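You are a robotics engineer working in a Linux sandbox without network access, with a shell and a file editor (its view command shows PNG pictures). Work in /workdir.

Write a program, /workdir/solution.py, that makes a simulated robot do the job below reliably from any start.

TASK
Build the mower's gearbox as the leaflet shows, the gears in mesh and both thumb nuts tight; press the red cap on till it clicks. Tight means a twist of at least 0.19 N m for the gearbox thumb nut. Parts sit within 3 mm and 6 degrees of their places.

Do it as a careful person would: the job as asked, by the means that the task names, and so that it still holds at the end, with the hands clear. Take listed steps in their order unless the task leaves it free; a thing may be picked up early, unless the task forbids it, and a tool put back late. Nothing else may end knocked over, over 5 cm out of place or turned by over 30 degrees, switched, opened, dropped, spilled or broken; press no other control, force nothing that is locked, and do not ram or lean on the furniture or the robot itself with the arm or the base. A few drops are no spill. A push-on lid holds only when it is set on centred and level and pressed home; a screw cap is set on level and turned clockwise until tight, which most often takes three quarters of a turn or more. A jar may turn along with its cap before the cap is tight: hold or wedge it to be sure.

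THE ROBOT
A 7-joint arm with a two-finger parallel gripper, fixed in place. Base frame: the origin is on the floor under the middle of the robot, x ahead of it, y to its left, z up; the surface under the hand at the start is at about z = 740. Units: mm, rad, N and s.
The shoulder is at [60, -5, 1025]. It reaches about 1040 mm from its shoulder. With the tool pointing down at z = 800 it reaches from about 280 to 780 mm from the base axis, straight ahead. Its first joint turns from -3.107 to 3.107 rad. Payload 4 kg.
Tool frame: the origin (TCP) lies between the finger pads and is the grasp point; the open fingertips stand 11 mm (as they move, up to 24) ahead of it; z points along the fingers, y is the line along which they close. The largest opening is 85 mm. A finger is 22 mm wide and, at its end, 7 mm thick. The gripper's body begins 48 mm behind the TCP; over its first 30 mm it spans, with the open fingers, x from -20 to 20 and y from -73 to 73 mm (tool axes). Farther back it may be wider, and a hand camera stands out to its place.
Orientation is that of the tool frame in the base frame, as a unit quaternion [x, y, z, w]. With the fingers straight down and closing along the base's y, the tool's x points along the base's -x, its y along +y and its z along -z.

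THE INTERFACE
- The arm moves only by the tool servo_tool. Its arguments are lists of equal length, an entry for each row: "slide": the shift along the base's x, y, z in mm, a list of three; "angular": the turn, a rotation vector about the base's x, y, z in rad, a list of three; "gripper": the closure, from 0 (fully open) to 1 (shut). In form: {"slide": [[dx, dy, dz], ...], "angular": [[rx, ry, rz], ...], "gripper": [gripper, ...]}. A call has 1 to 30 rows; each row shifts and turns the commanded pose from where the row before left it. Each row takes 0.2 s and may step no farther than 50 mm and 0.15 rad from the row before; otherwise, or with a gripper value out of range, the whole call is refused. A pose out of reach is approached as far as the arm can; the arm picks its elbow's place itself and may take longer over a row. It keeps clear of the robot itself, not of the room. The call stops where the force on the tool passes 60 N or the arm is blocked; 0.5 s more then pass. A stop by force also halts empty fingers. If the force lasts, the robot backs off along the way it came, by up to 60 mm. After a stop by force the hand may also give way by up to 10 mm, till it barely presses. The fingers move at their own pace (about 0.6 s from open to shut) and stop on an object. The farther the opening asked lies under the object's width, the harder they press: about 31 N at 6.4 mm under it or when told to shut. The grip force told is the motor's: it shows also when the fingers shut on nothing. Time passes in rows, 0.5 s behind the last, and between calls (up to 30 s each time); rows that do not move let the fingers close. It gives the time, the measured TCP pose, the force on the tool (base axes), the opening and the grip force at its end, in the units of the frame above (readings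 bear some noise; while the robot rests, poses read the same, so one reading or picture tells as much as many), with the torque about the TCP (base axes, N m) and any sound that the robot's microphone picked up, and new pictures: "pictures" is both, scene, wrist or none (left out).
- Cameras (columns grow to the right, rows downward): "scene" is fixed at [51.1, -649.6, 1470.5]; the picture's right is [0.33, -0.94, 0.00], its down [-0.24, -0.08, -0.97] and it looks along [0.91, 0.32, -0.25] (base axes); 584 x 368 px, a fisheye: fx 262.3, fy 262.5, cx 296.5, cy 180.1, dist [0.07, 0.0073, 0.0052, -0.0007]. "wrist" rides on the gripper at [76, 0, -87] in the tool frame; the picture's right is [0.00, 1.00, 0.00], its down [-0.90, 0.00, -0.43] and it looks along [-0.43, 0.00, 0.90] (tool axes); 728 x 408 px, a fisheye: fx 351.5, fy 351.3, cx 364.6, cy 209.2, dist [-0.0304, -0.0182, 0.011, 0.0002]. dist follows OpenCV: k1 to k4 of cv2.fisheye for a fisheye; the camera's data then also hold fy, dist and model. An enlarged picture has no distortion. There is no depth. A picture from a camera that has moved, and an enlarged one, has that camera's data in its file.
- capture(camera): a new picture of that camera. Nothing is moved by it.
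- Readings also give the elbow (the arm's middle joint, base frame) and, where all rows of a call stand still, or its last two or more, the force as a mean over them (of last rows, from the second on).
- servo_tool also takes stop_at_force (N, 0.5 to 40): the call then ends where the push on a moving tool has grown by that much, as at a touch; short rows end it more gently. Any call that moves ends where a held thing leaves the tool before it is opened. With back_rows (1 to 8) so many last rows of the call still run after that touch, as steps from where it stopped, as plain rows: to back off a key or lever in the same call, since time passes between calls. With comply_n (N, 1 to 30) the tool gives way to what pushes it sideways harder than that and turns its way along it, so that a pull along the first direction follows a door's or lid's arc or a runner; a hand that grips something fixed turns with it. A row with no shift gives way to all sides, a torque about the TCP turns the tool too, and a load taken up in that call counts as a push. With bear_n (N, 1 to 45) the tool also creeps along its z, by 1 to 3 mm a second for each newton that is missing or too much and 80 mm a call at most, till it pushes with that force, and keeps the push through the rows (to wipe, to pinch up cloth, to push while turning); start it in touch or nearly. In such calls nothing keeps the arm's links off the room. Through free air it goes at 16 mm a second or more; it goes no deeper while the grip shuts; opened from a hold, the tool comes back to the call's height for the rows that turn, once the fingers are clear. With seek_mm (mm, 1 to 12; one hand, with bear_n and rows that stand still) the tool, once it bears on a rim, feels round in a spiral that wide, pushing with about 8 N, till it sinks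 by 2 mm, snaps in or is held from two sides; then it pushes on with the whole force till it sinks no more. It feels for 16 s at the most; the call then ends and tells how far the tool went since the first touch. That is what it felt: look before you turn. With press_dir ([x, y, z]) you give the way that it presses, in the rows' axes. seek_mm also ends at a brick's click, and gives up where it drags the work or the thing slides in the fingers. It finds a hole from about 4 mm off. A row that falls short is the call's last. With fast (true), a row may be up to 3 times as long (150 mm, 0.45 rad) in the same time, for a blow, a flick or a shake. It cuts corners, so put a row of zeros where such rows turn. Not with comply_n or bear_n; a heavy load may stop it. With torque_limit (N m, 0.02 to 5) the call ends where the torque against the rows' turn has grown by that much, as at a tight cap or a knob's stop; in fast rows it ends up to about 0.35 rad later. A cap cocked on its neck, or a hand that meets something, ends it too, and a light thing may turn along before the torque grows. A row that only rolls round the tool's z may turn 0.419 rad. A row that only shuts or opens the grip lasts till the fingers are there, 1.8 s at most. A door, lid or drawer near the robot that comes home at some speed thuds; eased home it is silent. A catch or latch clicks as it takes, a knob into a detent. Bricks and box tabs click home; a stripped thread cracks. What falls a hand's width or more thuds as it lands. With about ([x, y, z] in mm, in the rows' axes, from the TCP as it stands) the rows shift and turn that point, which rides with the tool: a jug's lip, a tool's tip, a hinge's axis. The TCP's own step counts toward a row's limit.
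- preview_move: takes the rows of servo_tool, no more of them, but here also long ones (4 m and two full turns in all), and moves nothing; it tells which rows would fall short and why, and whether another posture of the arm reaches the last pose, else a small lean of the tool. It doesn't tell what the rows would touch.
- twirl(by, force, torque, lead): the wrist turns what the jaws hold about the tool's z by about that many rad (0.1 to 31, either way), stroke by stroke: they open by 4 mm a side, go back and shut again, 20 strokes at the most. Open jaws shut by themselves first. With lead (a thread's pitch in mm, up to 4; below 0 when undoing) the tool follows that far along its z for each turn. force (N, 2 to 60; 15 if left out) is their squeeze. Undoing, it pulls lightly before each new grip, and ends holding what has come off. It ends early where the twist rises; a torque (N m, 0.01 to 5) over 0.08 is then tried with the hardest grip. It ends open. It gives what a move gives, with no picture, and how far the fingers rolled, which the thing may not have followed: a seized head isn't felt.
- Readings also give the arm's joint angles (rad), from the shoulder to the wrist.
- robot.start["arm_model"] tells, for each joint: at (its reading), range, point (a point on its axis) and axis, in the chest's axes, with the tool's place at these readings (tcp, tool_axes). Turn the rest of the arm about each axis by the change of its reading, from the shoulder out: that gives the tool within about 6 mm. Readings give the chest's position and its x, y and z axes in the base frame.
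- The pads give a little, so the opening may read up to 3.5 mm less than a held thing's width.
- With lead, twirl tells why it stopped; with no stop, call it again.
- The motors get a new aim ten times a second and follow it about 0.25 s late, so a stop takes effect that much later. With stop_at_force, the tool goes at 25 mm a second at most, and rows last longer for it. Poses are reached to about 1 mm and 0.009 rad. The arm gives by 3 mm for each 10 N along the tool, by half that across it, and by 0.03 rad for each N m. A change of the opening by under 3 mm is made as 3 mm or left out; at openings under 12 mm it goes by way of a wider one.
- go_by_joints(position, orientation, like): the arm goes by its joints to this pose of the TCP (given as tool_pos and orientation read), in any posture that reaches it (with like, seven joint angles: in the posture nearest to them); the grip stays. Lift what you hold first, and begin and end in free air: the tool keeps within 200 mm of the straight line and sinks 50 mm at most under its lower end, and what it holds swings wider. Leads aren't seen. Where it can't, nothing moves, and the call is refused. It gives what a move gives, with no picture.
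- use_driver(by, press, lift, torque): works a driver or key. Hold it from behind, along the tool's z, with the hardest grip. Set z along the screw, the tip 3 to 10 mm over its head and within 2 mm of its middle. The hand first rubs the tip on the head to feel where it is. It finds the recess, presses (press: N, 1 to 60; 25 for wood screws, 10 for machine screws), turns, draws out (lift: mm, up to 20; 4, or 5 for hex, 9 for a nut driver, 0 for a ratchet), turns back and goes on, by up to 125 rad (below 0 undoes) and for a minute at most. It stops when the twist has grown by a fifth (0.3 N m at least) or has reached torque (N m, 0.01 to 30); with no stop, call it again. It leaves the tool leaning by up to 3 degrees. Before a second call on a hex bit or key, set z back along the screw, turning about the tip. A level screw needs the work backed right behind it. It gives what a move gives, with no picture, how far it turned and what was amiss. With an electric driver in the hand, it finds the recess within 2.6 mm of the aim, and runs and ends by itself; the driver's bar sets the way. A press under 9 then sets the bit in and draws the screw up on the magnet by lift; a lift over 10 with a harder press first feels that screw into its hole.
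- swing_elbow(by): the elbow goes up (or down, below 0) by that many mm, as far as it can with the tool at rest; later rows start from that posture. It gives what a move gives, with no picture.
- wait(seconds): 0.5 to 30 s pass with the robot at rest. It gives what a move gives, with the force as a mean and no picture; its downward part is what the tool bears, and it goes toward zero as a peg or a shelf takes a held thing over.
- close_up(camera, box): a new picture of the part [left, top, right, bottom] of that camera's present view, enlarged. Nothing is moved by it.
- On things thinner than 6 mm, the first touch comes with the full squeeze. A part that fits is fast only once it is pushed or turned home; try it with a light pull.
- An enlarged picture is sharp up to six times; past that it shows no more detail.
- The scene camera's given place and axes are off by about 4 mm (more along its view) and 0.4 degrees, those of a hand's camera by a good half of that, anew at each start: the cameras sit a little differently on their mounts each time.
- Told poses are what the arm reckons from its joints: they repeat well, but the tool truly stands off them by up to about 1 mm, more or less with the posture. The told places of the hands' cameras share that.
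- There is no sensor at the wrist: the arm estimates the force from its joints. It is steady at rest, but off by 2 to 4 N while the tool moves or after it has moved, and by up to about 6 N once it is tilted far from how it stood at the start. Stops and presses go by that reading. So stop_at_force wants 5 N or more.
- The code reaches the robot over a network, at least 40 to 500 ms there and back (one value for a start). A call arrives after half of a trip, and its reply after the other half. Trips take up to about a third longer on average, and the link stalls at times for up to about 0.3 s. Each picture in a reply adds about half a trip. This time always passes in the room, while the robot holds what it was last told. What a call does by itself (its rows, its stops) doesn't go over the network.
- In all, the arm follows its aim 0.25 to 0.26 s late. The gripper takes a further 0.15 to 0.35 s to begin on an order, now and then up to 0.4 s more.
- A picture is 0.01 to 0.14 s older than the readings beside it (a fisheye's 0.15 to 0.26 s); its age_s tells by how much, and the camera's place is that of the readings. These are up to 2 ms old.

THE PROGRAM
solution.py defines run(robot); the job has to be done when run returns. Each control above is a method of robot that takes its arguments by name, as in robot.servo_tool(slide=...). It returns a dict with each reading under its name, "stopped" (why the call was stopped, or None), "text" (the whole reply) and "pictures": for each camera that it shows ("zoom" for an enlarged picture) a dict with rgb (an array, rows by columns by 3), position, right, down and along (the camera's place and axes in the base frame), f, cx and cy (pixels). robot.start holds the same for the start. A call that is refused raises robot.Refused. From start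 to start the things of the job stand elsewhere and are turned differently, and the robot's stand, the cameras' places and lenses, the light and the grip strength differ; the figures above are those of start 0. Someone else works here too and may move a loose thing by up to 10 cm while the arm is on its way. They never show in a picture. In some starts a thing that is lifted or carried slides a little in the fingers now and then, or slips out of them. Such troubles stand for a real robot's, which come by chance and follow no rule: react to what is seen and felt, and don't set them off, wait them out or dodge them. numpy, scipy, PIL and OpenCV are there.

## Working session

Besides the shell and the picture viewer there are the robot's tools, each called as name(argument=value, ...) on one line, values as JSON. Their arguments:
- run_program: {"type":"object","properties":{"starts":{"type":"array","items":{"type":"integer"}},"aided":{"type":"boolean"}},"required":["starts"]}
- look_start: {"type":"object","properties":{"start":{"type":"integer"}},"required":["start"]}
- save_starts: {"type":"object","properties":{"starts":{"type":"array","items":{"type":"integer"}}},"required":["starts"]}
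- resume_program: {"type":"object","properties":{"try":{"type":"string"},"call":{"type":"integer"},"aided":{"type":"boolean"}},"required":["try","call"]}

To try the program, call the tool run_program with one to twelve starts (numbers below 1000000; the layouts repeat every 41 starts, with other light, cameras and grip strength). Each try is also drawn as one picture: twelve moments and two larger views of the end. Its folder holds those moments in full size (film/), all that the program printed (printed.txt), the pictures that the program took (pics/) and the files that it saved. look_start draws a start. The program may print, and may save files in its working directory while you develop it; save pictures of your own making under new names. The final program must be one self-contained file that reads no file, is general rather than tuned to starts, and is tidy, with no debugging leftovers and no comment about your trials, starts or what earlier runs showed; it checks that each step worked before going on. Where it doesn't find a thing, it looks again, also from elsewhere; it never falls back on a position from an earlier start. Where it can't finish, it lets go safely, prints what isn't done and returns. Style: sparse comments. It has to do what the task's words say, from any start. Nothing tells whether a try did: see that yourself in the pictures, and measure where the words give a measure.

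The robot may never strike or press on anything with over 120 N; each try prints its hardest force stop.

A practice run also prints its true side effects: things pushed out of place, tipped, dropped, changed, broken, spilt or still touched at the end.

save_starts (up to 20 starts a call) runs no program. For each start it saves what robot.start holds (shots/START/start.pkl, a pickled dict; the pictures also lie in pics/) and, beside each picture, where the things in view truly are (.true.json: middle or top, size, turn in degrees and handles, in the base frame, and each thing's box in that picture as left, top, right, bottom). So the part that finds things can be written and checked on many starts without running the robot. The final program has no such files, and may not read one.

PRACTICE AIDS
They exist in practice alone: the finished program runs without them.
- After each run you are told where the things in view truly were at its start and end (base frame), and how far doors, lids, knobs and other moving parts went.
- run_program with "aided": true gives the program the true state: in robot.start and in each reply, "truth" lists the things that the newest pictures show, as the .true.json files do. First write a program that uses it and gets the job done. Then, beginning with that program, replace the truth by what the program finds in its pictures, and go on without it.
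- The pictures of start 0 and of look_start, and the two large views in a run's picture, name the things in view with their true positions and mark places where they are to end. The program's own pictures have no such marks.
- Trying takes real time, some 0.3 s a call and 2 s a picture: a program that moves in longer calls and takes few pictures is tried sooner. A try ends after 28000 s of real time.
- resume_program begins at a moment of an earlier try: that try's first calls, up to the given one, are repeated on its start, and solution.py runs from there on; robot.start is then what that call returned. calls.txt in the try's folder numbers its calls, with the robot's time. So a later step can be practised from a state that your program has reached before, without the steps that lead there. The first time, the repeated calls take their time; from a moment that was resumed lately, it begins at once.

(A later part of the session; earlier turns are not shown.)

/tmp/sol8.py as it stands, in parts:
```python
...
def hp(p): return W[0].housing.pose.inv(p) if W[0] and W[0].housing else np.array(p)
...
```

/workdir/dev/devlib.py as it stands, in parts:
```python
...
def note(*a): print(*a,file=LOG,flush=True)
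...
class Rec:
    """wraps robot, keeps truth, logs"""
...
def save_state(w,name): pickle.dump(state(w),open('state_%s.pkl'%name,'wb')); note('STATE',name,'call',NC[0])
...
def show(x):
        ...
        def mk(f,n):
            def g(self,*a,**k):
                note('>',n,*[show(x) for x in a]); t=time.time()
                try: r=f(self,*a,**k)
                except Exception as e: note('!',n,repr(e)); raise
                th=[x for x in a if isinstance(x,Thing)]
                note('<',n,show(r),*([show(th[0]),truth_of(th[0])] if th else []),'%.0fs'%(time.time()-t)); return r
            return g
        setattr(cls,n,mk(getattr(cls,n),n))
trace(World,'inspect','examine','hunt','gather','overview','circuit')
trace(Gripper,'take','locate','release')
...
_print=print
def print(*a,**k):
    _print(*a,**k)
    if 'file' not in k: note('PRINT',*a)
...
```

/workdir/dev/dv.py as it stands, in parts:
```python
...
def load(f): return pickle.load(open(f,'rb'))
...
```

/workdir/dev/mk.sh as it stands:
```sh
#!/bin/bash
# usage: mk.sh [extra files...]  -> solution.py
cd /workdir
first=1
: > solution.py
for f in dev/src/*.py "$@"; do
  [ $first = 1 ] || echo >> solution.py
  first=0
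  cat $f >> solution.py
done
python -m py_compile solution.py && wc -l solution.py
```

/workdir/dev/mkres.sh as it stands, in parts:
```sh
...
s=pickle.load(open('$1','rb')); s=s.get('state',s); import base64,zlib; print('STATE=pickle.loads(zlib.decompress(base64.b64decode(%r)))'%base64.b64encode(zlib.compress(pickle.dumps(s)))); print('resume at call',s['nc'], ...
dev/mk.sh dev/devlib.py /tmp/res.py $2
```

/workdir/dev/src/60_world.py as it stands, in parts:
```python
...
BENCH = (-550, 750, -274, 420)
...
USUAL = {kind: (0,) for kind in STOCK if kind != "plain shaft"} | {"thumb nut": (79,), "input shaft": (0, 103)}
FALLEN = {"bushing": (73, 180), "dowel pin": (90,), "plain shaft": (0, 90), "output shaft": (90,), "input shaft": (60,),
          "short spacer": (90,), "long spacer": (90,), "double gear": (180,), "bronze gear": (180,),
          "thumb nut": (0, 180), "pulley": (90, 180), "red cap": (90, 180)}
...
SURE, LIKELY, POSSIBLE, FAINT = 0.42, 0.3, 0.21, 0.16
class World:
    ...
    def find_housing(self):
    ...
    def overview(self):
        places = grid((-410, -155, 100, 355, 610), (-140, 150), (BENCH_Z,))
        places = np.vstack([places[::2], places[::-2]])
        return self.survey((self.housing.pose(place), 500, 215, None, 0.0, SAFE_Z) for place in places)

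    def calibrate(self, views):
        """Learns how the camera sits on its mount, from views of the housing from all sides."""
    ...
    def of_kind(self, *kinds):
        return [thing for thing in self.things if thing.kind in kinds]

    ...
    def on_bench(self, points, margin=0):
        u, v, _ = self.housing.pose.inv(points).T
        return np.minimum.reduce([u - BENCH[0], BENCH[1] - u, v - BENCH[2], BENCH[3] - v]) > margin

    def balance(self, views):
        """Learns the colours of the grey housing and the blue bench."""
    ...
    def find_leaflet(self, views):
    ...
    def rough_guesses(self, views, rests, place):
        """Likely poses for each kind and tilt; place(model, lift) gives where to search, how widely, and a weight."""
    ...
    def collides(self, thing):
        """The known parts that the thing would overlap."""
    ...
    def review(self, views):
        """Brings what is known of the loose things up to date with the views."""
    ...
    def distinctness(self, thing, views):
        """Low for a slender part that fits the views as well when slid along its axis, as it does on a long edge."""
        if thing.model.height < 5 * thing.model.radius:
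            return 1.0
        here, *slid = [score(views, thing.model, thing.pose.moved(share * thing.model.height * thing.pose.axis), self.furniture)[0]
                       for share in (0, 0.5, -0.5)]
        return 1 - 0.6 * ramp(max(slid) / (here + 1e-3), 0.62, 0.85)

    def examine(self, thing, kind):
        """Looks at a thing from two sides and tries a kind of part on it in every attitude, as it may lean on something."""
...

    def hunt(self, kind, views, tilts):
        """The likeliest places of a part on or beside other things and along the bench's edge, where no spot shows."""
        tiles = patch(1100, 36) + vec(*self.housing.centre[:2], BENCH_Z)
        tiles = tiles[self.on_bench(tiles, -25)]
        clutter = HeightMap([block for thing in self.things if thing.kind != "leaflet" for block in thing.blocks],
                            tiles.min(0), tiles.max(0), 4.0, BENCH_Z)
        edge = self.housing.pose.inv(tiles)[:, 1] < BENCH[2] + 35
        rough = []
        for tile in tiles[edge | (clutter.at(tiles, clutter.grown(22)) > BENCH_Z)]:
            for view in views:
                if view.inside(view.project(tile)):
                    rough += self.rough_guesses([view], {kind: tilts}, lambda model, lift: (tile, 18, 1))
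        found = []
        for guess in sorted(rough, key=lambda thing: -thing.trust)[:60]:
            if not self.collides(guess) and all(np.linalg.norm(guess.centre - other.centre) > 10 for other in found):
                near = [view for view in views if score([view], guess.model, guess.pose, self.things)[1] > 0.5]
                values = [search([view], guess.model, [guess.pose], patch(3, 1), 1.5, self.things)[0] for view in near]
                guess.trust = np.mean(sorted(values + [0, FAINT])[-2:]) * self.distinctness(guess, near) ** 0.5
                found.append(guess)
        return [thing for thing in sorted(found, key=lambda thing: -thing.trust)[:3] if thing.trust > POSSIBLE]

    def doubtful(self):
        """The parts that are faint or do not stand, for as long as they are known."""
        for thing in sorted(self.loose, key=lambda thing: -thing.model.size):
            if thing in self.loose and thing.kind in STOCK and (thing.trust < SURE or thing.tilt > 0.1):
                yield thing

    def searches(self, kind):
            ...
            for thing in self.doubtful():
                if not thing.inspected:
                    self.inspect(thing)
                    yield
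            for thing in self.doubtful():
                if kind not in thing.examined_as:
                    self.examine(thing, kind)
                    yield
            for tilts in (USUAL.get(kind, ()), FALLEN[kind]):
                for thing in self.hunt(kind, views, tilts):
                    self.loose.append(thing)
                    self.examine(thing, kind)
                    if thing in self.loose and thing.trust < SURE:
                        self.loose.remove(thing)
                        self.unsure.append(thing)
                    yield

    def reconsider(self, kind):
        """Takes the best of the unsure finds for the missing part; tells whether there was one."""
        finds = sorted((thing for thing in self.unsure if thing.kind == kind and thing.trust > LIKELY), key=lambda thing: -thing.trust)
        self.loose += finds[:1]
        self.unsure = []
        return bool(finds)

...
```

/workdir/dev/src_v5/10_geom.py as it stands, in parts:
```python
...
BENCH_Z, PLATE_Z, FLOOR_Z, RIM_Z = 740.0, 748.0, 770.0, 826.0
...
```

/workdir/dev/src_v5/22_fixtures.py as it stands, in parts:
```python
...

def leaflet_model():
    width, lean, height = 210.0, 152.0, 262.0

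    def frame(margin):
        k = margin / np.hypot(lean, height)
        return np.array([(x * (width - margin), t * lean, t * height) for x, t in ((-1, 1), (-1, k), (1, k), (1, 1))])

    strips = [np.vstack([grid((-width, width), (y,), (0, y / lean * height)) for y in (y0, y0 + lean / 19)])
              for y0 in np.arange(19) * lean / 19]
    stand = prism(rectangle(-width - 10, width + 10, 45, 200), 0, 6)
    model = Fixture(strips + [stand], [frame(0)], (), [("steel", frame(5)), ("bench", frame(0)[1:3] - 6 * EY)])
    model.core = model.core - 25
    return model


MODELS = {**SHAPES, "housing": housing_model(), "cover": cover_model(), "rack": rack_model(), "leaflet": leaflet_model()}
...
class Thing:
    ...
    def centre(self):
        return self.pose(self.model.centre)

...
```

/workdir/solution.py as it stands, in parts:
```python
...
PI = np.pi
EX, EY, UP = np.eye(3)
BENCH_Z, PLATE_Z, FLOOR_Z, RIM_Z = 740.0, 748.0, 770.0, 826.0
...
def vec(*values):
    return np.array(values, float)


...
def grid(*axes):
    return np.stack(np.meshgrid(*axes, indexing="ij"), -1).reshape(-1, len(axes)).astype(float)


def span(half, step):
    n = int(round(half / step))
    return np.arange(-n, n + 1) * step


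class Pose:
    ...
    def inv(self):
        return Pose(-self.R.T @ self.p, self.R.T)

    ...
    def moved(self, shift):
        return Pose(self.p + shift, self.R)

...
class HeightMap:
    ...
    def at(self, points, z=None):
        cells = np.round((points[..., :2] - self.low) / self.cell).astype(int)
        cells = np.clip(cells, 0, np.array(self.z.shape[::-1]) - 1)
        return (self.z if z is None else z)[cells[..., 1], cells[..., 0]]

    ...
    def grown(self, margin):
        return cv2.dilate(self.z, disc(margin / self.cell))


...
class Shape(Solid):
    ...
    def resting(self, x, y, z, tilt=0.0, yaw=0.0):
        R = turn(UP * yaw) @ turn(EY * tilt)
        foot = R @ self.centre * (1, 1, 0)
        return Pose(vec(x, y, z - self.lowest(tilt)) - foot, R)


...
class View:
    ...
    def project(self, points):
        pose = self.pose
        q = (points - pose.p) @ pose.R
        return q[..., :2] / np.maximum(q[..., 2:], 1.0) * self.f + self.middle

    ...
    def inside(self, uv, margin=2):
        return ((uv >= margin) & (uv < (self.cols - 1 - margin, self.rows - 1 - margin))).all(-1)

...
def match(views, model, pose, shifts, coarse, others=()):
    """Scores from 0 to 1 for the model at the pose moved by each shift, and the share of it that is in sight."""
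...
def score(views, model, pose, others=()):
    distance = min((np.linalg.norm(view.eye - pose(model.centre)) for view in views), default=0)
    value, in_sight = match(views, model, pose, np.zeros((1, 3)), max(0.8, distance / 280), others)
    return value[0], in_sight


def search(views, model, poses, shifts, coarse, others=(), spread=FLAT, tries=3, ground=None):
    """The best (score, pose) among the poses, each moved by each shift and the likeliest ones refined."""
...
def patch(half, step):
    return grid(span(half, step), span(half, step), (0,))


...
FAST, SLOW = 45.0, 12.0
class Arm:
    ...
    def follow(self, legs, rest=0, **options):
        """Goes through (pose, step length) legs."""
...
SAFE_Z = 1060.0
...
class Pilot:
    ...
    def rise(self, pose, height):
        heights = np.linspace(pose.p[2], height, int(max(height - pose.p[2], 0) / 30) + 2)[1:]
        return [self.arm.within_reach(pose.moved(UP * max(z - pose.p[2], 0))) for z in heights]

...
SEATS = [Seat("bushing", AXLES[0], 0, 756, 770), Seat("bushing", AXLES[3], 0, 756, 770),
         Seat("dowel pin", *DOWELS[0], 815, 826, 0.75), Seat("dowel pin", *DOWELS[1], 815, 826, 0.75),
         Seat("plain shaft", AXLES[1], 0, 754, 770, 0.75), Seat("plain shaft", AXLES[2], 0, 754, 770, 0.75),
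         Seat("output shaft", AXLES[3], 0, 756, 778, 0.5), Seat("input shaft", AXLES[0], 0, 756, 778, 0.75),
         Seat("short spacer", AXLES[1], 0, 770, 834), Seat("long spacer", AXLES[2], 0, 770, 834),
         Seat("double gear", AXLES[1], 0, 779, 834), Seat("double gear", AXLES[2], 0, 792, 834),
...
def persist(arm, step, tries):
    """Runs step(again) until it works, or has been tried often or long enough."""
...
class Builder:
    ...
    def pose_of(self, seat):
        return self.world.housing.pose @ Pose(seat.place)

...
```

```bash
cd /workdir && cp -r dev/src dev/src_v6 && python - <<'E'
import re
p='dev/src/22_fixtures.py'; s=open(p).read()
s=s.replace('''def leaflet_model():
    width, lean, height = 210.0, 152.0, 262.0
''','''LEAFLET = (210.0, 152.0, 262.0)


def leaflet_model():
    width, lean, height = LEAFLET
''')
open(p,'w').write(s)
p='dev/src/60_world.py'; s=open(p).read()
old=s[s.index('    def hunt(self, kind, views, tilts):'):s.index('    def doubtful(self):')]
new='''    def propped(self, kind, views):
        """Guesses at a large part that stands on the bench and leans on the leaflet."""
        model, (width, lean, height) = MODELS[kind], LEAFLET
        for leaflet in self.of_kind("leaflet") * int(model.size > 50):
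            shifts = grid(span(width, 3), span(6, 3), (0,)) @ leaflet.pose.R.T
            for tilt, side in grid(np.radians(np.arange(10, 180, 10)), (1, -1)):
                pose = model.resting(0, 0, 0, tilt, side * PI / 2)
                _, y, z = pose(np.vstack(model.blocks)).T
                pose = leaflet.pose @ pose.moved(EY * np.min(z * lean / height - y))
                for stretch in np.array_split(shifts, 4):
                    values, _ = match(views, model, pose, stretch, 3)
                    yield Thing(kind, pose.moved(stretch[values.argmax()]), values.max())

    def tucked(self, kind, views, tilts):
        """Guesses at a part on or beside other things and along the bench's edge."""
        tiles = patch(1100, 36) + vec(*self.housing.centre[:2], BENCH_Z)
        tiles = tiles[self.on_bench(tiles, -25)]
        clutter = HeightMap([block for thing in self.things if thing.kind != "leaflet" for block in thing.blocks],
                            tiles.min(0), tiles.max(0), 4.0, BENCH_Z)
        edge = self.housing.pose.inv(tiles)[:, 1] < BENCH[2] + 35
        for tile in tiles[edge | (clutter.at(tiles, clutter.grown(22)) > BENCH_Z)]:
            for view in views:
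                if view.inside(view.project(tile)):
                    yield from self.rough_guesses([view], {kind: tilts}, lambda model, lift: (tile, 18, 1))

    def hunt(self, kind, views):
        """The likeliest places of a part where no spot would show it."""
        for rough in (self.propped(kind, views), self.tucked(kind, views, USUAL.get(kind, ())), self.tucked(kind, views, FALLEN[kind])):
            found = []
            for guess in sorted(rough, key=lambda thing: -thing.trust)[:60]:
                if not self.collides(guess) and all(np.linalg.norm(guess.centre - other.centre) > 10 for other in found):
                    near = [view for view in views if score([view], guess.model, guess.pose, self.things)[1] > 0.5]
                    values = [search([view], guess.model, [guess.pose], patch(3, 1), 1.5, self.things)[0] for view in near]
                    guess.trust = np.mean(sorted(values + [0, FAINT])[-2:]) * self.distinctness(guess, near) ** 0.5
                    found.append(guess)
            yield from [thing for thing in sorted(found, key=lambda thing: -thing.trust)[:3] if thing.trust > POSSIBLE]

'''
s=s.replace(old,new)
old=s[s.index('            for tilts in (USUAL.get(kind, ()), FALLEN[kind]):'):s.index('    def reconsider(self, kind):')]
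new='''            for thing in self.hunt(kind, views):
                self.loose.append(thing)
                self.examine(thing, kind)
                if thing in self.loose and thing.trust < SURE:
                    self.loose.remove(thing)
                    self.unsure.append(thing)
                yield

'''
s=s.replace(old,new)
open(p,'w').write(s)
s=open('dev/devlib.py').read().replace("'examine','hunt',","'examine',")
open('dev/devlib.py','w').write(s)
E
cat > dev/p12.py <<'E'
import signal
def _alarm(*a): _print('TIME CAP'); raise SystemExit
signal.signal(signal.SIGALRM,_alarm); signal.alarm(1200)
def rebuild(robot,done):
    """resume from a moment of a final-build run: `done` seats are fitted, the hand is empty"""
    robot=Rec(robot); robot.start=dict(robot.start)
    if 'wrist' not in robot.start.get('pictures',{}):
        r=robot.r.wait(seconds=0.5); r['pictures']=robot.r.capture(camera='wrist')['pictures']; robot.start.update(r)
    w=World(Arm(robot)); b=Builder(w)
    w.arm.follow([(pose, FAST) for pose in w.pilot.rise(w.arm.pose, SAFE_Z)])
    w.find_housing(); w.views=w.overview(); w.balance(w.views); w.find_leaflet(w.views); w.views=w.calibrate(w.views); w.find_leaflet(w.views)
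    w.fixed+=[Thing(s.kind,b.pose_of(s)) for s in SEATS[:done]]
    w.review(w.views[:10]); w.views=[]; w.lost_at=[]
    save_state(w,'rebuilt')
    return w,b
def run(robot):
    w,b=rebuild(robot,DONE)
    note([show(t) for t in w.loose])
    try:
        for seat in SEATS[DONE:UPTO]: persist(w.arm,partial(b.install,seat),3)
    except Failed as e: print(e)
E
sed -n 878,892p solution.py
```

```text
class Arm:
    def __init__(self, robot):
        self.robot = robot
        self.reading = robot.start
        self.shoulder = (np.array(robot.start["chest position"]) + robot.start["arm_model"]["point"][0]) * (1, 1, 0)
        self.shoulder[2] = robot.start["chest position"][2]
        self.lens = robot.start["pictures"]["wrist"]
        self.lens_at = self.pose.inv(self.lens["position"])
        self.camera = Camera()
        self.closure = 0.0
        self.at_rest = True
        self.clicked = False

    @property
    def pose(self):
```

```bash
cd /workdir && ls shots | tr '\n' ' '; python - <<'E'
import pickle,glob
for f in sorted(glob.glob('shots/*/start.pkl'))[:4]:
    s=pickle.load(open(f,'rb')); print(f,s['arm_model']['point'][0],s['chest position'])
E
```

```text
0 1 10 11 12 13 14 15 16 17 18 19 2 20 21 22 23 24 25 26 27 28 29 3 4 5 6 7 8 9 shots/0/start.pkl [60.0, 0.0, -128.4] [-0.0, -0.1, 1024.8]
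shots/1/start.pkl [60.0, 0.0, -128.4] [0.0, 0.0, 1024.8]
shots/10/start.pkl [60.0, 0.0, -128.4] [-0.0, 0.0, 1024.7]
shots/11/start.pkl [60.0, 0.0, -128.4] [-0.0, -0.0, 1024.8]
```

```bash
cd /workdir && python - <<'E'
p='dev/p12.py'; s=open(p).read()
s=s.replace("    w=World(Arm(robot))","    robot.start.setdefault('arm_model',{'point':[[60.0,0.0,-128.4]]})\n    w=World(Arm(robot))")
open(p,'w').write(s)
E
cat > dev/mk12.sh <<'E'
#!/bin/bash
# mk12.sh DONE UPTO
cd /workdir; (cat dev/p12.py; echo "DONE,UPTO=$1,$2") > /tmp/p12.py; dev/mk.sh dev/devlib.py /tmp/p12.py
E
chmod +x dev/mk12.sh; dev/mk12.sh 11 12; cat dev/lg.sh dev/sm.sh
```

```text
2597 solution.py
#!/bin/bash
# lg.sh run [all] : tidied log; without 'all' only the notes and the stopped calls
f=$(ls -d /workdir/runs/$1*|head -1)/log.txt
s() { sed 's/ | joints allow[^|]*//; s/joints allow[^|]*//; s/; the commanded pose now lies on the row.s line, as far along as the tool got//; s/the force on the tool changed by as much as was asked/FORCE/; s/mean force: \[[^]]*\]//; s/ T \[[^]]*\]//; s/  */ /g' $f; }
if [ "$2" = all ]; then s; else s | grep -v -E '^> (take|locate|present|release|insert|settle|find_at|gather|inspect|angle_of|engage)|^< (gather|release|present)|^STATE' | awk '!/^ #/ || /twirl|bear_n|sound|click|thud|blocked|passed|left the/'; fi
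#!/bin/bash
# sm.sh run : only the unusual events
for d in /workdir/runs/$1*; do r=$(basename $d); echo "#### $r"; /workdir/dev/lg.sh $r | grep -v -E "^ (phase|@)|^< (take|locate|find_at|settle True|insert True|inspect|angle_of|engage <|fetch|screw|put_aside True|overview|examine None <thumb)|^> (fetch|examine|put_aside|screw|hunt|overview)|twirl|heard: snap|^! |^PRINT The gear|missing \{\}" | awk '/^ sight/{s=$0; gsub(/[][]/," ",s); split(s,a," "); if (a[2]^2+a[4]^2<4 && a[6]^2<9 && a[9]>0.25) next} {print}' | cut -c1-${2:-175} | awk '/=====/{h=$0;next}{if(h)print h; h=""; print}' | head -${3:-30}; done
```

resume_program(try="050_start38", call=410, aided=true)

```text
start 38: the program ran to its end; ended at 1434 s after 309 calls; force stops 0; side effects: gear cluster0 is still touched; picture: runs/051_start38/film.png
truly, at the start (base frame, mm): bronze bushing middle [514.0, 190.0, 751.0], turned -140.0 degrees; plain shaft middle [425.0, -361.0, 788.0], turned -85.0 degrees; dowel pin middle [584.0, -211.0, 754.0], turned 65.0 degrees; bronze bushing middle [587.0, -137.0, 751.0], turned 71.0 degrees; plain shaft middle [429.0, -403.0, 788.0], turned -85.0 degrees; dowel pin middle [594.0, -180.0, 754.0], turned -25.0 degrees; short spacer middle [379.0, 84.0, 744.0], turned -50.0 degrees; double gear middle [550.0, 325.0, 752.0], turned -6.0 degrees; long spacer middle [337.0, 396.0, 751.0], turned -28.0 degrees; long spacer middle [582.0, 147.0, 751.0], turned -103.0 degrees; double gear middle [409.0, 260.0, 752.0], turned 163.0 degrees; short spacer middle [573.0, 202.0, 744.0], turned 53.0 degrees; input shaft middle [549.0, -477.0, 794.0], turned 36.0 degrees; output shaft middle [367.0, -641.0, 780.0], turned 4.0 degrees; bronze gear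 middle [280.0, -401.0, 749.0], turned -115.0 degrees; gearbox cover middle [315.0, -146.0, 752.0], turned -89.0 degrees
truly, at the end (base frame, mm): bronze bushing middle [470.0, -200.0, 767.0], turned 175.0 degrees; plain shaft middle [470.0, -80.0, 794.0], turned 141.0 degrees; dowel pin middle [531.0, -215.0, 829.0], turned -115.0 degrees; double gear middle [473.0, -141.0, 857.0], turned 79.0 degrees; long spacer middle [337.0, 396.0, 751.0], turned -28.0 degrees; long spacer middle [470.0, -140.0, 781.0], turned -128.0 degrees; double gear middle [470.0, -80.0, 791.0], turned 55.0 degrees; short spacer middle [573.0, 202.0, 744.0], turned 53.0 degrees; input shaft middle [469.0, -19.0, 810.0], turned -129.0 degrees; output shaft middle [470.0, -200.0, 796.0], turned -11.0 degrees; bronze gear middle [280.0, -401.0, 749.0], turned -115.0 degrees; gearbox cover middle [315.0, -146.0, 752.0], turned -89.0 degrees; belt pulley middle [588.0, -298.0, 749.0], turned 53.0 degrees; gearbox thumb nut middle [558.0, -44.0, 752.0], turned 160.0 degrees; gearbox thumb nut middle [472.0, 105.0, 752.0], turned 90.0 degrees; red shaft cap middle [505.0, -320.0, 747.0], turned -147.0 degrees
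Trouble: the double gear did not go into its place.
Trouble: the double gear did not go into its place.
Trouble: the double gear did not go into its place.
a step kept failing
```

```bash
cd /workdir && dev/lg.sh 051 | cut -c1-210 | head -90
```

```text
> overview
< overview [v002 v003 v004 v005 v006 v007] 25s
['<cover [ 126. -155. 752.] tilt 0 trust 0.54>', '<rack [433. -56.2 752. ] tilt 0 trust 0.73>', '<bronze gear [ 385.2 -189.1 749.5] tilt 0 trust 0.71>', '<pulley [277.2 118.7 748.9] tilt 0 trust 0.76>', '<thumb
===== 11 double gear t 906.9
 phase double gear 12 25.6 contrast 0.38 true [ 60.7 -3.2 791. ] tilt 0 z [779.0, 803.0] yaw 146
< angle_of 0.45 <double gear [ 60. -0. 791.] tilt 0 trust 1.00> true [ 60.7 -3.2 791. ] tilt 0 z [779.0, 803.0] yaw 146 8s
> fetch double gear <P [120. -0. 792.]> 0.27
< inspect [v018] <double gear [ -4.1 216.1 752. ] tilt 180 trust 0.16> true [ -6.1 210.9 783. ] tilt 55 z [728.0, 837.0] yaw -11 5s
> examine <double gear [ -3.3 215.6 752. ] tilt 180 trust 0.19> double gear
< examine None <double gear [-10.1 212.5 783.2] tilt 56 trust 0.27> true [ -6.1 210.9 783. ] tilt 55 z [728.0, 837.0] yaw -11 13s
< inspect [v022] <double gear [ -5.1 213.8 783.1] tilt 56 trust 0.63> true [ -6.1 210.9 783. ] tilt 55 z [728.0, 837.0] yaw -11 3s
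 phase double gear 12 6.9 contrast 0.34 true [ -6.1 210.9 783. ] tilt 55 z [728.0, 837.0] yaw -11
> put_aside <double gear [ -5.1 213.8 783.8] tilt 56 trust 0.63> Site
< locate None <double gear [ -4.2 211.1 783.7] tilt 57 trust 0.63> true [ -6.1 210.9 783. ] tilt 55 z [728.0, 837.0] yaw -11 0s
< locate None <double gear [ -4. 211.1 783.5] tilt 57 trust 0.63> true [ -6.1 210.9 783. ] tilt 55 z [728.0, 837.0] yaw -11 0s
< take None <double gear [ -4.1 211. 783.3] tilt 57 trust 0.63> true [ -6.1 210.9 783. ] tilt 55 z [728.0, 837.0] yaw -11 6s
 sight [2.8 2. 4.2] [ 0. -0.2 -0. ] score 0.52 <double gear [-277.5 -20.5 776.6] tilt 1 trust 0.63> true [-279.1 -22.7 775. ] tilt 2 z [761.0, 789.0] yaw -13
< put_aside True <double gear [-280. -20. 752.] tilt 0 trust 0.63> true [-279.1 -22.7 775. ] tilt 2 z [761.0, 789.0] yaw -13 14s
< inspect [v026] <double gear [-280.5 -19.9 752. ] tilt 0 trust 0.66> true [-282.1 -21.8 752. ] tilt 0 z [740.0, 764.0] yaw -13 3s
 phase double gear 12 15.9 contrast 0.49 true [-282.1 -21.8 752. ] tilt 0 z [740.0, 764.0] yaw -13
< locate None <double gear [-280.6 -20.6 752. ] tilt 0 trust 0.66> true [-282.1 -21.8 752. ] tilt 0 z [740.0, 764.0] yaw -13 0s
< locate None <double gear [-280.4 -20.6 752. ] tilt 0 trust 0.66> true [-282.1 -21.8 752. ] tilt 0 z [740.0, 764.0] yaw -13 0s
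< take None <double gear [-280.4 -20.7 751.8] tilt 0 trust 0.66> true [-282.1 -21.8 752. ] tilt 0 z [740.0, 764.0] yaw -13 6s
< fetch 0.00 51s
 sight [-1.1 0.7 0.9] [-0. 0.1 -0. ] score 0.71 <double gear [118.4 -0.8 860.3] tilt 0 trust 0.66> true [119.6 1.6 862. ] tilt 0 z [849.0, 874.0] yaw 226
 phase double gear 28 0.1 contrast 0.42 true [119.6 1.6 862. ] tilt 0 z [849.0, 874.0] yaw 226
 @ lower to 805.3: height 833.0 off [ 0.5 -0.2] rot [ 0. -0. 0.]
 sight [-0.2 0.1 -0.1] [0. 0.1 0. ] score 0.69 <double gear [120.1 0.7 845.1] tilt 0 trust 0.66> true [122.6 3.6 846. ] tilt 0 z [834.0, 858.0] yaw 221
< insert False 8s
 sight [-0. -0.2 -0.1] [ 0. 0.1 -0. ] score 0.69 <double gear [120.4 0.4 861.2] tilt 0 trust 0.66> true [121.6 2.6 862. ] tilt 0 z [850.0, 874.0] yaw 226
 phase double gear 28 0.0 contrast 0.41 true [121.6 2.6 862. ] tilt 0 z [850.0, 874.0] yaw 226
 @ lower to 805.3: height 833.0 off [ 0.6 -0.2] rot [-0.2 0. 0.1]
 #146 t1099 8 rows [0. 0. 0.] [0. 0. 0.] g1.00 {'bear_n': 8, 'press_dir': [0, 0, -1], 'seek_mm': 3} -> [121.9 1.2 867.7] F [0.7, -0.1, 2.6] w 40.3 42.0 | the tool went since the first touch: [-2.4, 0.0, 0.0]
 @ lower to 805.3: height 832.9 off [ 0.3 -0.1] rot [ 0. -0.4 -0.2]
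 sight [0.1 0.3 0.2] [ 0. -0. -0.] score 0.68 <double gear [119.5 -1.6 844.7] tilt 0 trust 0.66> true [121.7 0.6 846. ] tilt 0 z [834.0, 859.0] yaw 221
< insert False 19s
 sight [-0.1 -0.2 -0.2] [ 0. -0.1 -0. ] score 0.71 <double gear [120.3 -0.2 860.5] tilt 0 trust 0.66> true [121.6 2.6 862. ] tilt 0 z [849.0, 874.0] yaw 225
 phase double gear 28 12.5 contrast 0.43 true [121.6 2.6 862. ] tilt 0 z [849.0, 874.0] yaw 225
 @ lower to 805.3: height 832.9 off [ 0.8 -0.3] rot [-0.1 -0.2 0.1]
 #158 t1129 8 rows [0. 0. 0.] [0. 0. 0.] g1.00 {'bear_n': 8, 'press_dir': [0, 0, -1], 'seek_mm': 3} -> [121.5 1.5 868. ] F [0.0, -0.7, 3.4] w 40.3 41.8 | the tool went since the first touch: [-2.3, -0.1, 0.0]
 @ lower to 805.3: height 833.1 off [ 0.5 -0.2] rot [ 0.1 -0.4 0.1]
 sight [-0. 0.3 -0.3] [-0. 0.1 0. ] score 0.67 <double gear [119.4 -2.3 845.1] tilt 0 trust 0.66> true [121.7 0.6 846. ] tilt 0 z [834.0, 858.0] yaw 221
< insert False 19s
PRINT Trouble: the double gear did not go into its place.
> put_back
 sight [ 0.1 -0.3 0.9] [-0. -0.1 0. ] score 0.71 <double gear [-259.8 -40.4 781.3] tilt 0 trust 0.66> true [-261.9 -38.5 783. ] tilt 0 z [771.0, 795.0] yaw -44
< put_back None 7s
< find_at None 8s
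< settle False 8s
 phase double gear 12 25.6 contrast 0.39 true [ 60.7 -3.2 791. ] tilt 0 z [779.0, 803.0] yaw 146
< angle_of 0.45 <double gear [ 60. -0. 791.] tilt 0 trust 1.00> true [ 60.7 -3.2 791. ] tilt 0 z [779.0, 803.0] yaw 146 3s
> fetch double gear <P [120. -0. 792.]> 0.27
< inspect [v040] <double gear [-260.8 -35.7 752. ] tilt 0 trust 0.69> true [-262.9 -37.5 752. ] tilt 0 z [740.0, 764.0] yaw -43 3s
 phase double gear 12 15.9 contrast 0.52 true [-262.9 -37.5 752. ] tilt 0 z [740.0, 764.0] yaw -43
< locate None <double gear [-260.9 -36.2 752. ] tilt 0 trust 0.69> true [-262.9 -37.5 752. ] tilt 0 z [740.0, 764.0] yaw -43 0s
< locate None <double gear [-260.8 -36.2 752. ] tilt 0 trust 0.69> true [-262.9 -37.5 752. ] tilt 0 z [740.0, 764.0] yaw -43 0s
< take None <double gear [-260.8 -36.3 751.8] tilt 0 trust 0.69> true [-262.9 -37.5 752. ] tilt 0 z [740.0, 764.0] yaw -43 7s
< fetch 0.00 13s
 sight [-1. 0.1 7.6] [-0. -0.4 -0. ] score 0.73 <double gear [119. -0.5 854. ] tilt 0 trust 0.69> true [120.6 2.6 855. ] tilt 0 z [843.0, 868.0] yaw 195
 phase double gear 28 7.7 contrast 0.40 true [120.6 2.6 855. ] tilt 0 z [843.0, 868.0] yaw 195
 @ lower to 805.3: height 832.9 off [ 0.9 -0.3] rot [ 0.2 -0.3 -0.2]
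 sight [-0.4 0.2 0.5] [-0. -0.2 -0. ] score 0.71 <double gear [119.2 0.4 844.5] tilt 0 trust 0.69> true [120.6 3.6 846. ] tilt 0 z [834.0, 858.0] yaw 195
< insert False 8s
 sight [ 0.1 -0. -0.3] [-0. -0.1 -0. ] score 0.70 <double gear [120.1 0.2 861.7] tilt 0 trust 0.69> true [121.6 2.6 863. ] tilt 1 z [850.0, 876.0] yaw 195
 phase double gear 28 8.1 contrast 0.43 true [121.6 2.6 863. ] tilt 1 z [850.0, 876.0] yaw 195
 @ lower to 805.3: height 832.6 off [ 0.1 -0.7] rot [ 0.2 0.3 -0.2]
 #218 t1250 8 rows [0. 0. 0.] [0. 0. 0.] g1.00 {'bear_n': 8, 'press_dir': [0, 0, -1], 'seek_mm': 3} -> [121.1 1.3 874.1] F [1.3, 0.6, 2.9] w 40.3 41.4 | the tool went since the first touch: [-2.4, 0.2, 0.0]
 @ lower to 805.3: height 832.7 off [ 0.5 -0.2] rot [ 0.2 -0. 0.1]
 sight [-0. -0.2 0.1] [-0. -0. -0.] score 0.75 <double gear [119.9 -2.5 844.4] tilt 0 trust 0.69> true [121.7 0.6 846. ] tilt 0 z [834.0, 858.0] yaw 196
< insert False 15s
 sight [ 0.1 0.2 -0.2] [-0. 0. -0.] score 0.70 <double gear [120.3 0. 861.5] tilt 0 trust 0.69> true [121.6 2.6 863. ] tilt 1 z [851.0, 875.0] yaw 195
 phase double gear 28 7.9 contrast 0.43 true [121.6 2.6 863. ] tilt 1 z [851.0, 875.0] yaw 195
 @ lower to 805.3: height 832.5 off [ 0.5 -0.2] rot [ 0.1 -0. 0.1]
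 #230 t1280 8 rows [0. 0. 0.] [0. 0. 0.] g1.00 {'bear_n': 8, 'press_dir': [0, 0, -1], 'seek_mm': 3} -> [121.5 0.6 873.8] F [0.5, 1.6, 2.1] w 40.3 41.9 | the tool went since the first touch: [-2.3, -0.1, -0.1]
 @ lower to 805.3: height 832.6 off [ 1. -0.4] rot [ 0.4 -0. 0.3]
 sight [-0. -0.3 0. ] [-0. -0.1 -0. ] score 0.74 <double gear [120.4 -2.6 844.3] tilt 0 trust 0.69> true [121.7 -0.4 846. ] tilt 0 z [834.0, 858.0] yaw 196
< insert False 16s
PRINT Trouble: the double gear did not go into its place.
> put_back
 sight [-0.1 0.2 0.3] [-0. 0.1 -0. ] score 0.68 <double gear [-258.7 -40. 781.7] tilt 0 trust 0.69> true [-260.9 -38.5 783. ] tilt 0 z [771.0, 796.0] yaw -74
< put_back None 6s
< find_at None 7s
< settle False 7s
 phase double gear 12 25.6 contrast 0.39 true [ 60.7 -3.2 791. ] tilt 0 z [779.0, 803.0] yaw 146
< angle_of 0.45 <double gear [ 60. -0. 791.] tilt 0 trust 1.00> true [ 60.7 -3.2 791. ] tilt 0 z [779.0, 803.0] yaw 146 3s
> fetch double gear <P [120. -0. 792.]> 0.27
< inspect [v054] <double gear [-260.3 -35.9 752. ] tilt 0 trust 0.77> true [-261.9 -37.5 752. ] tilt 0 z [740.0, 764.0] yaw -74 3s
 phase double gear 12 15.2 contrast 0.54 true [-261.9 -37.5 752. ] tilt 0 z [740.0, 764.0] yaw -74
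< locate None <double gear [-260.4 -36.3 752. ] tilt 0 trust 0.77> true [-261.9 -37.5 752. ] tilt 0 z [740.0, 764.0] yaw -74 0s
< locate None <double gear [-260.4 -36.4 752. ] tilt 0 trust 0.77> true [-261.9 -37.5 752. ] tilt 0 z [740.0, 764.0] yaw -74 0s
```

```bash
cd /workdir && cat dev/xlib.py | head -40; python - <<'E'
import pickle,glob
s=pickle.load(open('runs/051_start38/state_rebuilt.pkl','rb')); print(s['error'],s['lens_at'],s['fixed'][0][:2], s['lens'])
for f in sorted(glob.glob('runs/03[6-9]*/state_00.pkl'))[:6]:
    s=pickle.load(open(f,'rb')); print(f,[round(x,4) for x in s['error']],s['lens_at'])
E
```

```text
import numpy as np, cv2, pickle, json
from scipy.spatial.transform import Rotation as Rot
DOWN=Rot.from_quat([0,1,0,0])
def ori(yaw,pitch=0,roll=0):
    # tool x (camera side) points along base direction `yaw`; pitch>0 turns the view toward straight down
    return Rot.from_rotvec([0,0,yaw+np.pi])*DOWN*Rot.from_rotvec([0,pitch,0])*Rot.from_rotvec([roll,0,0])
class X:
    def __init__(s,robot):
        s.robot=robot; s.r=robot.start; s.g=0; s.log=[]
    def pose(s): return np.array(s.r['tool_pos']),Rot.from_quat(s.r['orientation'])
    def go(s,p,R=None,g=None,step=45,**k):
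        p0,R0=s.pose()
        if R is None: R=R0
        if g is not None: s.g=g
        d=np.array(p,float)-p0; w=(R*R0.inv()).as_rotvec()
        n=int(max(np.linalg.norm(d)/step,np.linalg.norm(w)/0.14))+1
        m=n
        while m>0:
            q=min(m,30); m-=q
            s.r=s.robot.servo_tool(slide=[(d/n).tolist()]*q,angular=[(w/n).tolist()]*q,gripper=[s.g]*q,**k)
        s.show('go',p)
        return s.r
    def show(s,tag,p=None):
        r=s.r
        print(tag,None if p is None else np.round(p,1),'t',r['time'],r['tool_pos'],r['orientation'],'F',r['wrist_force'],'T',r['wrist_torque'],'w',r['grip_width'],r['finger_force'],r['joint angles'],r['stopped'])
    def jgo(s,p,R,**k):
        s.r=s.robot.go_by_joints(position=list(map(float,p)),orientation=R.as_quat().tolist(),**k); s.show('jgo',p)
    def campose(s,target,dist,yaw,pitch):
        R=ori(yaw,pitch)
        along=R.apply([-0.43,0,0.903])
        cam=np.array(target)-along*dist
        return cam-R.apply([76,0,-87]),R
    def zoom(s,target,rad):
        p,R=s.pose()
        c=R.inv().apply(np.array(target)-p)-[76,0,-87]
        v=np.array([c[1],c@[-0.903,0,-0.43],c@[-0.43,0,0.903]])
        th=np.arctan2(np.hypot(v[0],v[1]),v[2]); td=th*(1-0.0304*th**2-0.0182*th**4+0.011*th**6)
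        u=v[:2]/max(np.hypot(v[0],v[1]),1e-9)*td*351.5+[364.6,209.2]
        h=rad/np.linalg.norm(v)*351.5
        box=[int(max(0,u[0]-h)),int(max(0,u[1]-h)),int(min(728,u[0]+h)),int(min(408,u[1]+h))]
[1.015021768147429, 0.6866921592609255, -0.9066203519019478, 0.003170420700505455, -0.009623130259566797, 0.007422810178406732] [75.95347988204122, 0.5547018543510127, -88.16173319338236] ('housing', [474.0103124402331, -19.342919566698647, 0.0]) {'f': 351.5, 'cx': 364.6, 'cy': 209.2, 'dist': array([-0.0304, -0.0182,  0.011 ,  0.0002]), 'rgb': (408, 728, 3)}
runs/036_start45/state_00.pkl [0.7437, 0.6821, 2.15, -0.001, 0.0011, -0.0037] [76.42364697635304, -0.6000000000000085, -88.25302364697632]
runs/036_start47/state_00.pkl [0.1966, -0.3964, -0.3506, 0.0023, 0.0008, 0.0017] [74.59999999999997, 0.19999999999998863, -88.0]
runs/036_start48/state_00.pkl [0.0714, -0.7113, 1.2344, 0.0015, -0.0007, 0.0017] [75.7760486239514, 1.0, -87.9486239513758]
runs/036_start49/state_00.pkl [-0.7852, 1.1011, -3.9203, 0.0075, -0.0006, 0.0008] [76.39999999999998, 1.0, -88.20000000000005]
runs/036_start50/state_00.pkl [-2.5114, 1.7877, 0.8143, -0.0003, 0.0028, 0.0007] [75.89999999999998, 0.8000000000000114, -88.29999999999995]
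runs/036_start51/state_00.pkl [5.0036, 2.336, 0.9788, 0.001, -0.0011, 0.001] [76.10000000000001, -0.5999999999999659, -88.20000000000005]
```

```bash
cd /workdir && python - <<'E'
p='dev/p12.py'; s=open(p).read()
s=s.replace("""    w.find_housing(); w.views=w.overview(); w.balance(w.views); w.find_leaflet(w.views); w.views=w.calibrate(w.views); w.find_leaflet(w.views)
""","""    global visible_edges
    w.find_housing(); w.views=w.overview(); w.balance(w.views); w.find_leaflet(w.views)
    ve=visible_edges
    def rim_only(model,*a,**k):
        f=ve(model,*a,**k)
        def g(view,pose):
            P,T=f(view,pose); keep=abs(P[:,2]-FLOOR_Z)>1
            return P[keep],T[keep]
        return g
    visible_edges=rim_only; w.views=w.calibrate(w.views); visible_edges=ve
    w.find_leaflet(w.views); note('housing',w.housing.pose.p,w.arm.camera.error*[1,1,1,1e3,1e3,1e3])
""")
s=s.replace("""def run(robot):
    w,b=rebuild(robot,DONE)
""","""_identify=World.identify
def identify(self,*a):
    t=_identify(self,*a)
    return None if t and t.kind=='double gear' and hp(t.centre)[1]>170 else t
World.identify=identify
def run(robot):
    w,b=rebuild(robot,DONE)
""")
open(p,'w').write(s)
E
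dev/mk12.sh 11 12
```

```text
2612 solution.py
```

resume_program(try="050_start38", call=410, aided=true)

```text
start 38: the program ran to its end; ended at 1297 s after 243 calls; force stops 0; side effects: none; picture: runs/052_start38/film.png
truly, at the start (base frame, mm): bronze bushing middle [514.0, 190.0, 751.0], turned -140.0 degrees; plain shaft middle [425.0, -361.0, 788.0], turned -85.0 degrees; dowel pin middle [584.0, -211.0, 754.0], turned 65.0 degrees; bronze bushing middle [587.0, -137.0, 751.0], turned 71.0 degrees; plain shaft middle [429.0, -403.0, 788.0], turned -85.0 degrees; dowel pin middle [594.0, -180.0, 754.0], turned -25.0 degrees; short spacer middle [379.0, 84.0, 744.0], turned -50.0 degrees; double gear middle [550.0, 325.0, 752.0], turned -6.0 degrees; long spacer middle [337.0, 396.0, 751.0], turned -28.0 degrees; long spacer middle [582.0, 147.0, 751.0], turned -103.0 degrees; double gear middle [409.0, 260.0, 752.0], turned 163.0 degrees; short spacer middle [573.0, 202.0, 744.0], turned 53.0 degrees; input shaft middle [549.0, -477.0, 794.0], turned 36.0 degrees; output shaft middle [367.0, -641.0, 780.0], turned 4.0 degrees; bronze gear middle [280.0, -401.0, 749.0], turned -115.0 degrees; gearbox cover middle [315.0, -146.0, 752.0], turned -89.0 degrees
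truly, at the end (base frame, mm): bronze bushing middle [470.0, -200.0, 767.0], turned 175.0 degrees; plain shaft middle [470.0, -80.0, 794.0], turned 141.0 degrees; plain shaft middle [470.0, -141.0, 794.0], turned -169.0 degrees; dowel pin middle [531.0, -215.0, 829.0], turned -115.0 degrees; double gear middle [471.0, -141.0, 804.0], turned 105.0 degrees; long spacer middle [337.0, 396.0, 751.0], turned -28.0 degrees; double gear middle [470.0, -80.0, 791.0], turned 55.0 degrees; short spacer middle [573.0, 202.0, 744.0], turned 53.0 degrees; input shaft middle [469.0, -19.0, 810.0], turned -129.0 degrees; output shaft middle [470.0, -200.0, 796.0], turned -11.0 degrees; bronze gear middle [280.0, -401.0, 749.0], turned -115.0 degrees; gearbox cover middle [315.0, -146.0, 752.0], turned -89.0 degrees; belt pulley middle [588.0, -298.0, 749.0], turned 53.0 degrees; gearbox thumb nut middle [558.0, -44.0, 752.0], turned 160.0 degrees; gearbox thumb nut middle [472.0, 105.0, 752.0], turned 90.0 degrees; red shaft cap middle [505.0, -320.0, 747.0], turned -147.0 degrees
Trouble: the double gear slipped out of the fingers.
```

```bash
cd /workdir && dev/lg.sh 052 | cut -c1-210 | head -60
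```

```text
> overview
< overview [v002 v003 v004 v005 v006 v007] 20s
housing [470.23 -19.29 0. ] [-3.03 0.28 -1.06 -0.31 -2.94 -4.99]
['<cover [ 126.1 -154.2 752. ] tilt 0 trust 0.76>', '<rack [428.9 -58.5 752. ] tilt 0 trust 0.88>', '<bronze gear [ 380.9 -189.8 749.5] tilt 0 trust 0.68>', '<pulley [277.1 118.6 748.9] tilt 0 trust 0.80>', '<t
===== 11 double gear t 905.1
 phase double gear 12 25.6 contrast 0.40 true [ 60.7 -0.3 791. ] tilt 0 z [779.0, 803.0] yaw 145
< angle_of 0.45 <double gear [ 60. -0. 791.] tilt 0 trust 1.00> true [ 60.7 -0.3 791. ] tilt 0 z [779.0, 803.0] yaw 145 7s
> fetch double gear <P [120. 0. 792.]> 0.27
< inspect [v018] <thumb nut [-124.6 2.4 751.8] tilt 79 trust 0.57> no truth 3s
< inspect [v019] <thumb nut [ 23.7 88. 751.7] tilt 80 trust 0.51> no truth 2s
> examine <thumb nut [-124.6 2.4 751.8] tilt 79 trust 0.57> double gear
< examine None <thumb nut [-125.1 2.3 752.1] tilt 80 trust 0.70> no truth 10s
> examine <thumb nut [ 23.7 88. 751.7] tilt 80 trust 0.51> double gear
< examine None <thumb nut [ 23.9 88.1 752.2] tilt 80 trust 0.62> no truth 15s
> overview
< overview [v024 v025 v026 v027 v028 v029] 23s
> examine <double gear [ -1.9 230.2 784.7] tilt 60 trust 0.33> double gear
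< examine None <double gear [ -2. 216.4 786.5] tilt 66 trust 0.21> true [ -3. 214.8 783. ] tilt 55 z [728.0, 837.0] yaw -12 12s
> examine <double gear [169.1 227.1 784.7] tilt 60 trust 0.28> double gear
< examine None <double gear [168.3 234.8 779.1] tilt 108 trust 0.44> true [ -3. 214.8 783. ] tilt 55 z [728.0, 837.0] yaw -12 10s
< inspect [v038] <double gear [174.5 238.3 779.1] tilt 108 trust 0.32> true [ -3. 214.8 783. ] tilt 55 z [728.0, 837.0] yaw -12 4s
 phase double gear 12 15.4 contrast 0.00 true [ -3. 214.8 783. ] tilt 55 z [728.0, 837.0] yaw -12
> make_room [ 470.4 -139.29 792. ] <double gear [174.5 238.3 779.1] tilt 108 trust 0.32>
< make_room False <double gear [174.5 238.3 779.1] tilt 108 trust 0.32> true [ -3. 214.8 783. ] tilt 55 z [728.0, 837.0] yaw -12 0s
> examine <double gear [174.5 238.3 779.1] tilt 108 trust 0.32> double gear
< examine None <double gear [173.3 234.2 779. ] tilt 108 trust 0.16> true [ -3. 214.8 783. ] tilt 55 z [728.0, 837.0] yaw -12 12s
> examine <double gear [ -1.9 230.2 784.7] tilt 60 trust 0.30> double gear
< examine None <double gear [ -4.1 215. 784.3] tilt 57 trust 0.43> true [ -3. 214.8 783. ] tilt 55 z [728.0, 837.0] yaw -12 12s
< inspect [v045] <double gear [ -4.7 215.3 784.3] tilt 56 trust 0.56> true [ -3. 214.8 783. ] tilt 55 z [728.0, 837.0] yaw -12 4s
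 phase double gear 12 6.2 contrast 0.29 true [ -3. 214.8 783. ] tilt 55 z [728.0, 837.0] yaw -12
> put_aside <double gear [ -4.7 215.3 783.8] tilt 56 trust 0.56> Site
< locate None <double gear [ -3.8 215.1 783.7] tilt 57 trust 0.56> true [ -3. 214.8 783. ] tilt 55 z [728.0, 837.0] yaw -12 0s
< locate None <double gear [ -3.7 215. 783.5] tilt 56 trust 0.56> true [ -3. 214.8 783. ] tilt 55 z [728.0, 837.0] yaw -12 0s
< take None <double gear [ -3.8 215. 783.3] tilt 56 trust 0.56> true [ -3. 214.8 783. ] tilt 55 z [728.0, 837.0] yaw -12 6s
 #207 t1234 18 rows [-212.2 257.6 47.9] [-4.1 55.4 10.8] g1.00 -> [-107.1 144.2 847.6] F [0.5, 0.5, -0.3] w 0.0 32.4 | stopped in row 8: the held thing left the tool; the commanded pose is now the measured one
! put_aside Lost('the double gear slipped out of the fingers')
! fetch Lost('the double gear slipped out of the fingers')
PRINT Trouble: the double gear slipped out of the fingers.
 phase double gear 12 25.0 contrast 0.40 true [ 60.7 -0.3 791. ] tilt 0 z [779.0, 803.0] yaw 145
< angle_of 0.44 <double gear [ 60. -0. 791.] tilt 0 trust 1.00> true [ 60.7 -0.3 791. ] tilt 0 z [779.0, 803.0] yaw 145 2s
> fetch double gear <P [120. 0. 792.]> 0.27
< inspect [v050] <double gear [-85.5 155.4 752. ] tilt 0 trust 0.84> true [-85.1 155.9 752. ] tilt 0 z [740.0, 764.0] yaw -18 2s
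 phase double gear 12 12.0 contrast 0.54 true [-85.1 155.9 752. ] tilt 0 z [740.0, 764.0] yaw -18
< locate None <double gear [-85.3 155.6 752. ] tilt 0 trust 0.84> true [-85.1 155.9 752. ] tilt 0 z [740.0, 764.0] yaw -18 0s
< locate None <double gear [-85.2 155.9 752. ] tilt 0 trust 0.84> true [-85.1 155.9 752. ] tilt 0 z [740.0, 764.0] yaw -18 0s
< take None <double gear [-85.2 155.7 751.9] tilt 0 trust 0.84> true [-85.1 155.9 752. ] tilt 0 z [740.0, 764.0] yaw -18 6s
< fetch 0.00 11s
 sight [-1. 0.1 1.1] [-0. 0.1 0. ] score 0.71 <double gear [119.3 -0.6 860.4] tilt 0 trust 0.84> true [120.7 -0.4 862. ] tilt 0 z [849.0, 874.0] yaw 195
 phase double gear 28 8.4 contrast 0.45 true [120.7 -0.4 862. ] tilt 0 z [849.0, 874.0] yaw 195
 @ lower to 805.3: height 805.0 off [0.5 0.4] rot [-0.3 -0.5 -0.2]
 @ lower to 796.3: height 796.1 off [ 0. -0.2] rot [ 0. 0.2 -0.2]
< engage <P [120.1 0.1 805.3]> 1s
 @ lower to 784.0: height 791.0 off [-0.2 -0. ] rot [ 0. 0.2 -0.2]
< insert True 8s
< find_at <double gear [120.3 0.5 802.6] tilt 0 trust 0.76> 1s
< settle True 1s
```

```bash
cd /workdir && python - <<'E'
import pickle,glob,json,re,numpy as np
seen=set()
for f in sorted(glob.glob('runs/0*/state_00.pkl'))[::-1]:
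    n=int(re.search(r'start(\d+)',f)[1])
    if n in seen: continue
    seen.add(n)
    ts=[t for g in glob.glob(f'shots/{n%41}/**/*.true.json',recursive=True) for t in (lambda j: j if isinstance(j,list) else j.get('things',j.get('truth')))(json.load(open(g))) if 'leaflet' in t['name']]
    s=pickle.load(open(f,'rb'))
    L=[t for t in s['fixed'] if t[0]=='leaflet']
    if not ts or not L: continue
    t=ts[0]; p,R=np.array(L[0][1]),np.array(L[0][2])
    c=np.array(t.get('centre',t.get('middle')))
    print(n,(R.T@(c-p)).round(1),round(np.degrees(np.arctan2(R[1,0],R[0,0]))-t['yaw'],1), t.get('size') if len(seen)<4 else '')
E
```

```text
(no output)
```

```bash
cd /workdir && find shots/3 -type f | head; python - <<'E'
import glob,json
for f in sorted(glob.glob('shots/*/**/*.true.json',recursive=True))[:2]:
    j=json.load(open(f)); print(f,type(j), [t['name'] for t in j][:30] if isinstance(j,list) else j.keys())
E
python - <<'E'
import pickle,glob,re,numpy as np
seen=set()
for d in sorted(glob.glob('/workdir/runs/0[345]*/'))[::-1]:
    n=int(re.search(r'start(\d+)',d)[1])
    fs=sorted(glob.glob(d+'state_*.pkl'))
    if not fs or n in seen: continue
    s=pickle.load(open(fs[0],'rb')); L=[t for t in s['fixed'] if t[0]=='leaflet']
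    t=None
    for v in sorted(glob.glob(d+'v0[01]*.pkl')):
        T=pickle.load(open(v,'rb'))['truth'] or []
        t=t or next((x for x in T if 'leaflet' in x['name']),None)
    if not t: continue
    seen.add(n)
    p,R=np.array(L[0][1]),np.array(L[0][2])
    print(d[-12:],(R.T@(np.array(t['centre'])-p)).round(1),round(np.degrees(np.arctan2(R[1,0],R[0,0]))-t['yaw'],1), t if len(seen)<2 else '')
E
```

```text
shots/3/start.pkl
shots/3/pics/000_wrist.true.json
shots/3/pics/000_scene.png
shots/3/pics/000_wrist.json
shots/3/pics/000_scene.json
shots/3/pics/000_scene.true.json
shots/3/pics/000_wrist.png
shots/0/pics/000_scene.true.json <class 'dict'> dict_keys(['time_s', 'things'])
shots/0/pics/000_wrist.true.json <class 'dict'> dict_keys(['time_s', 'things'])
```

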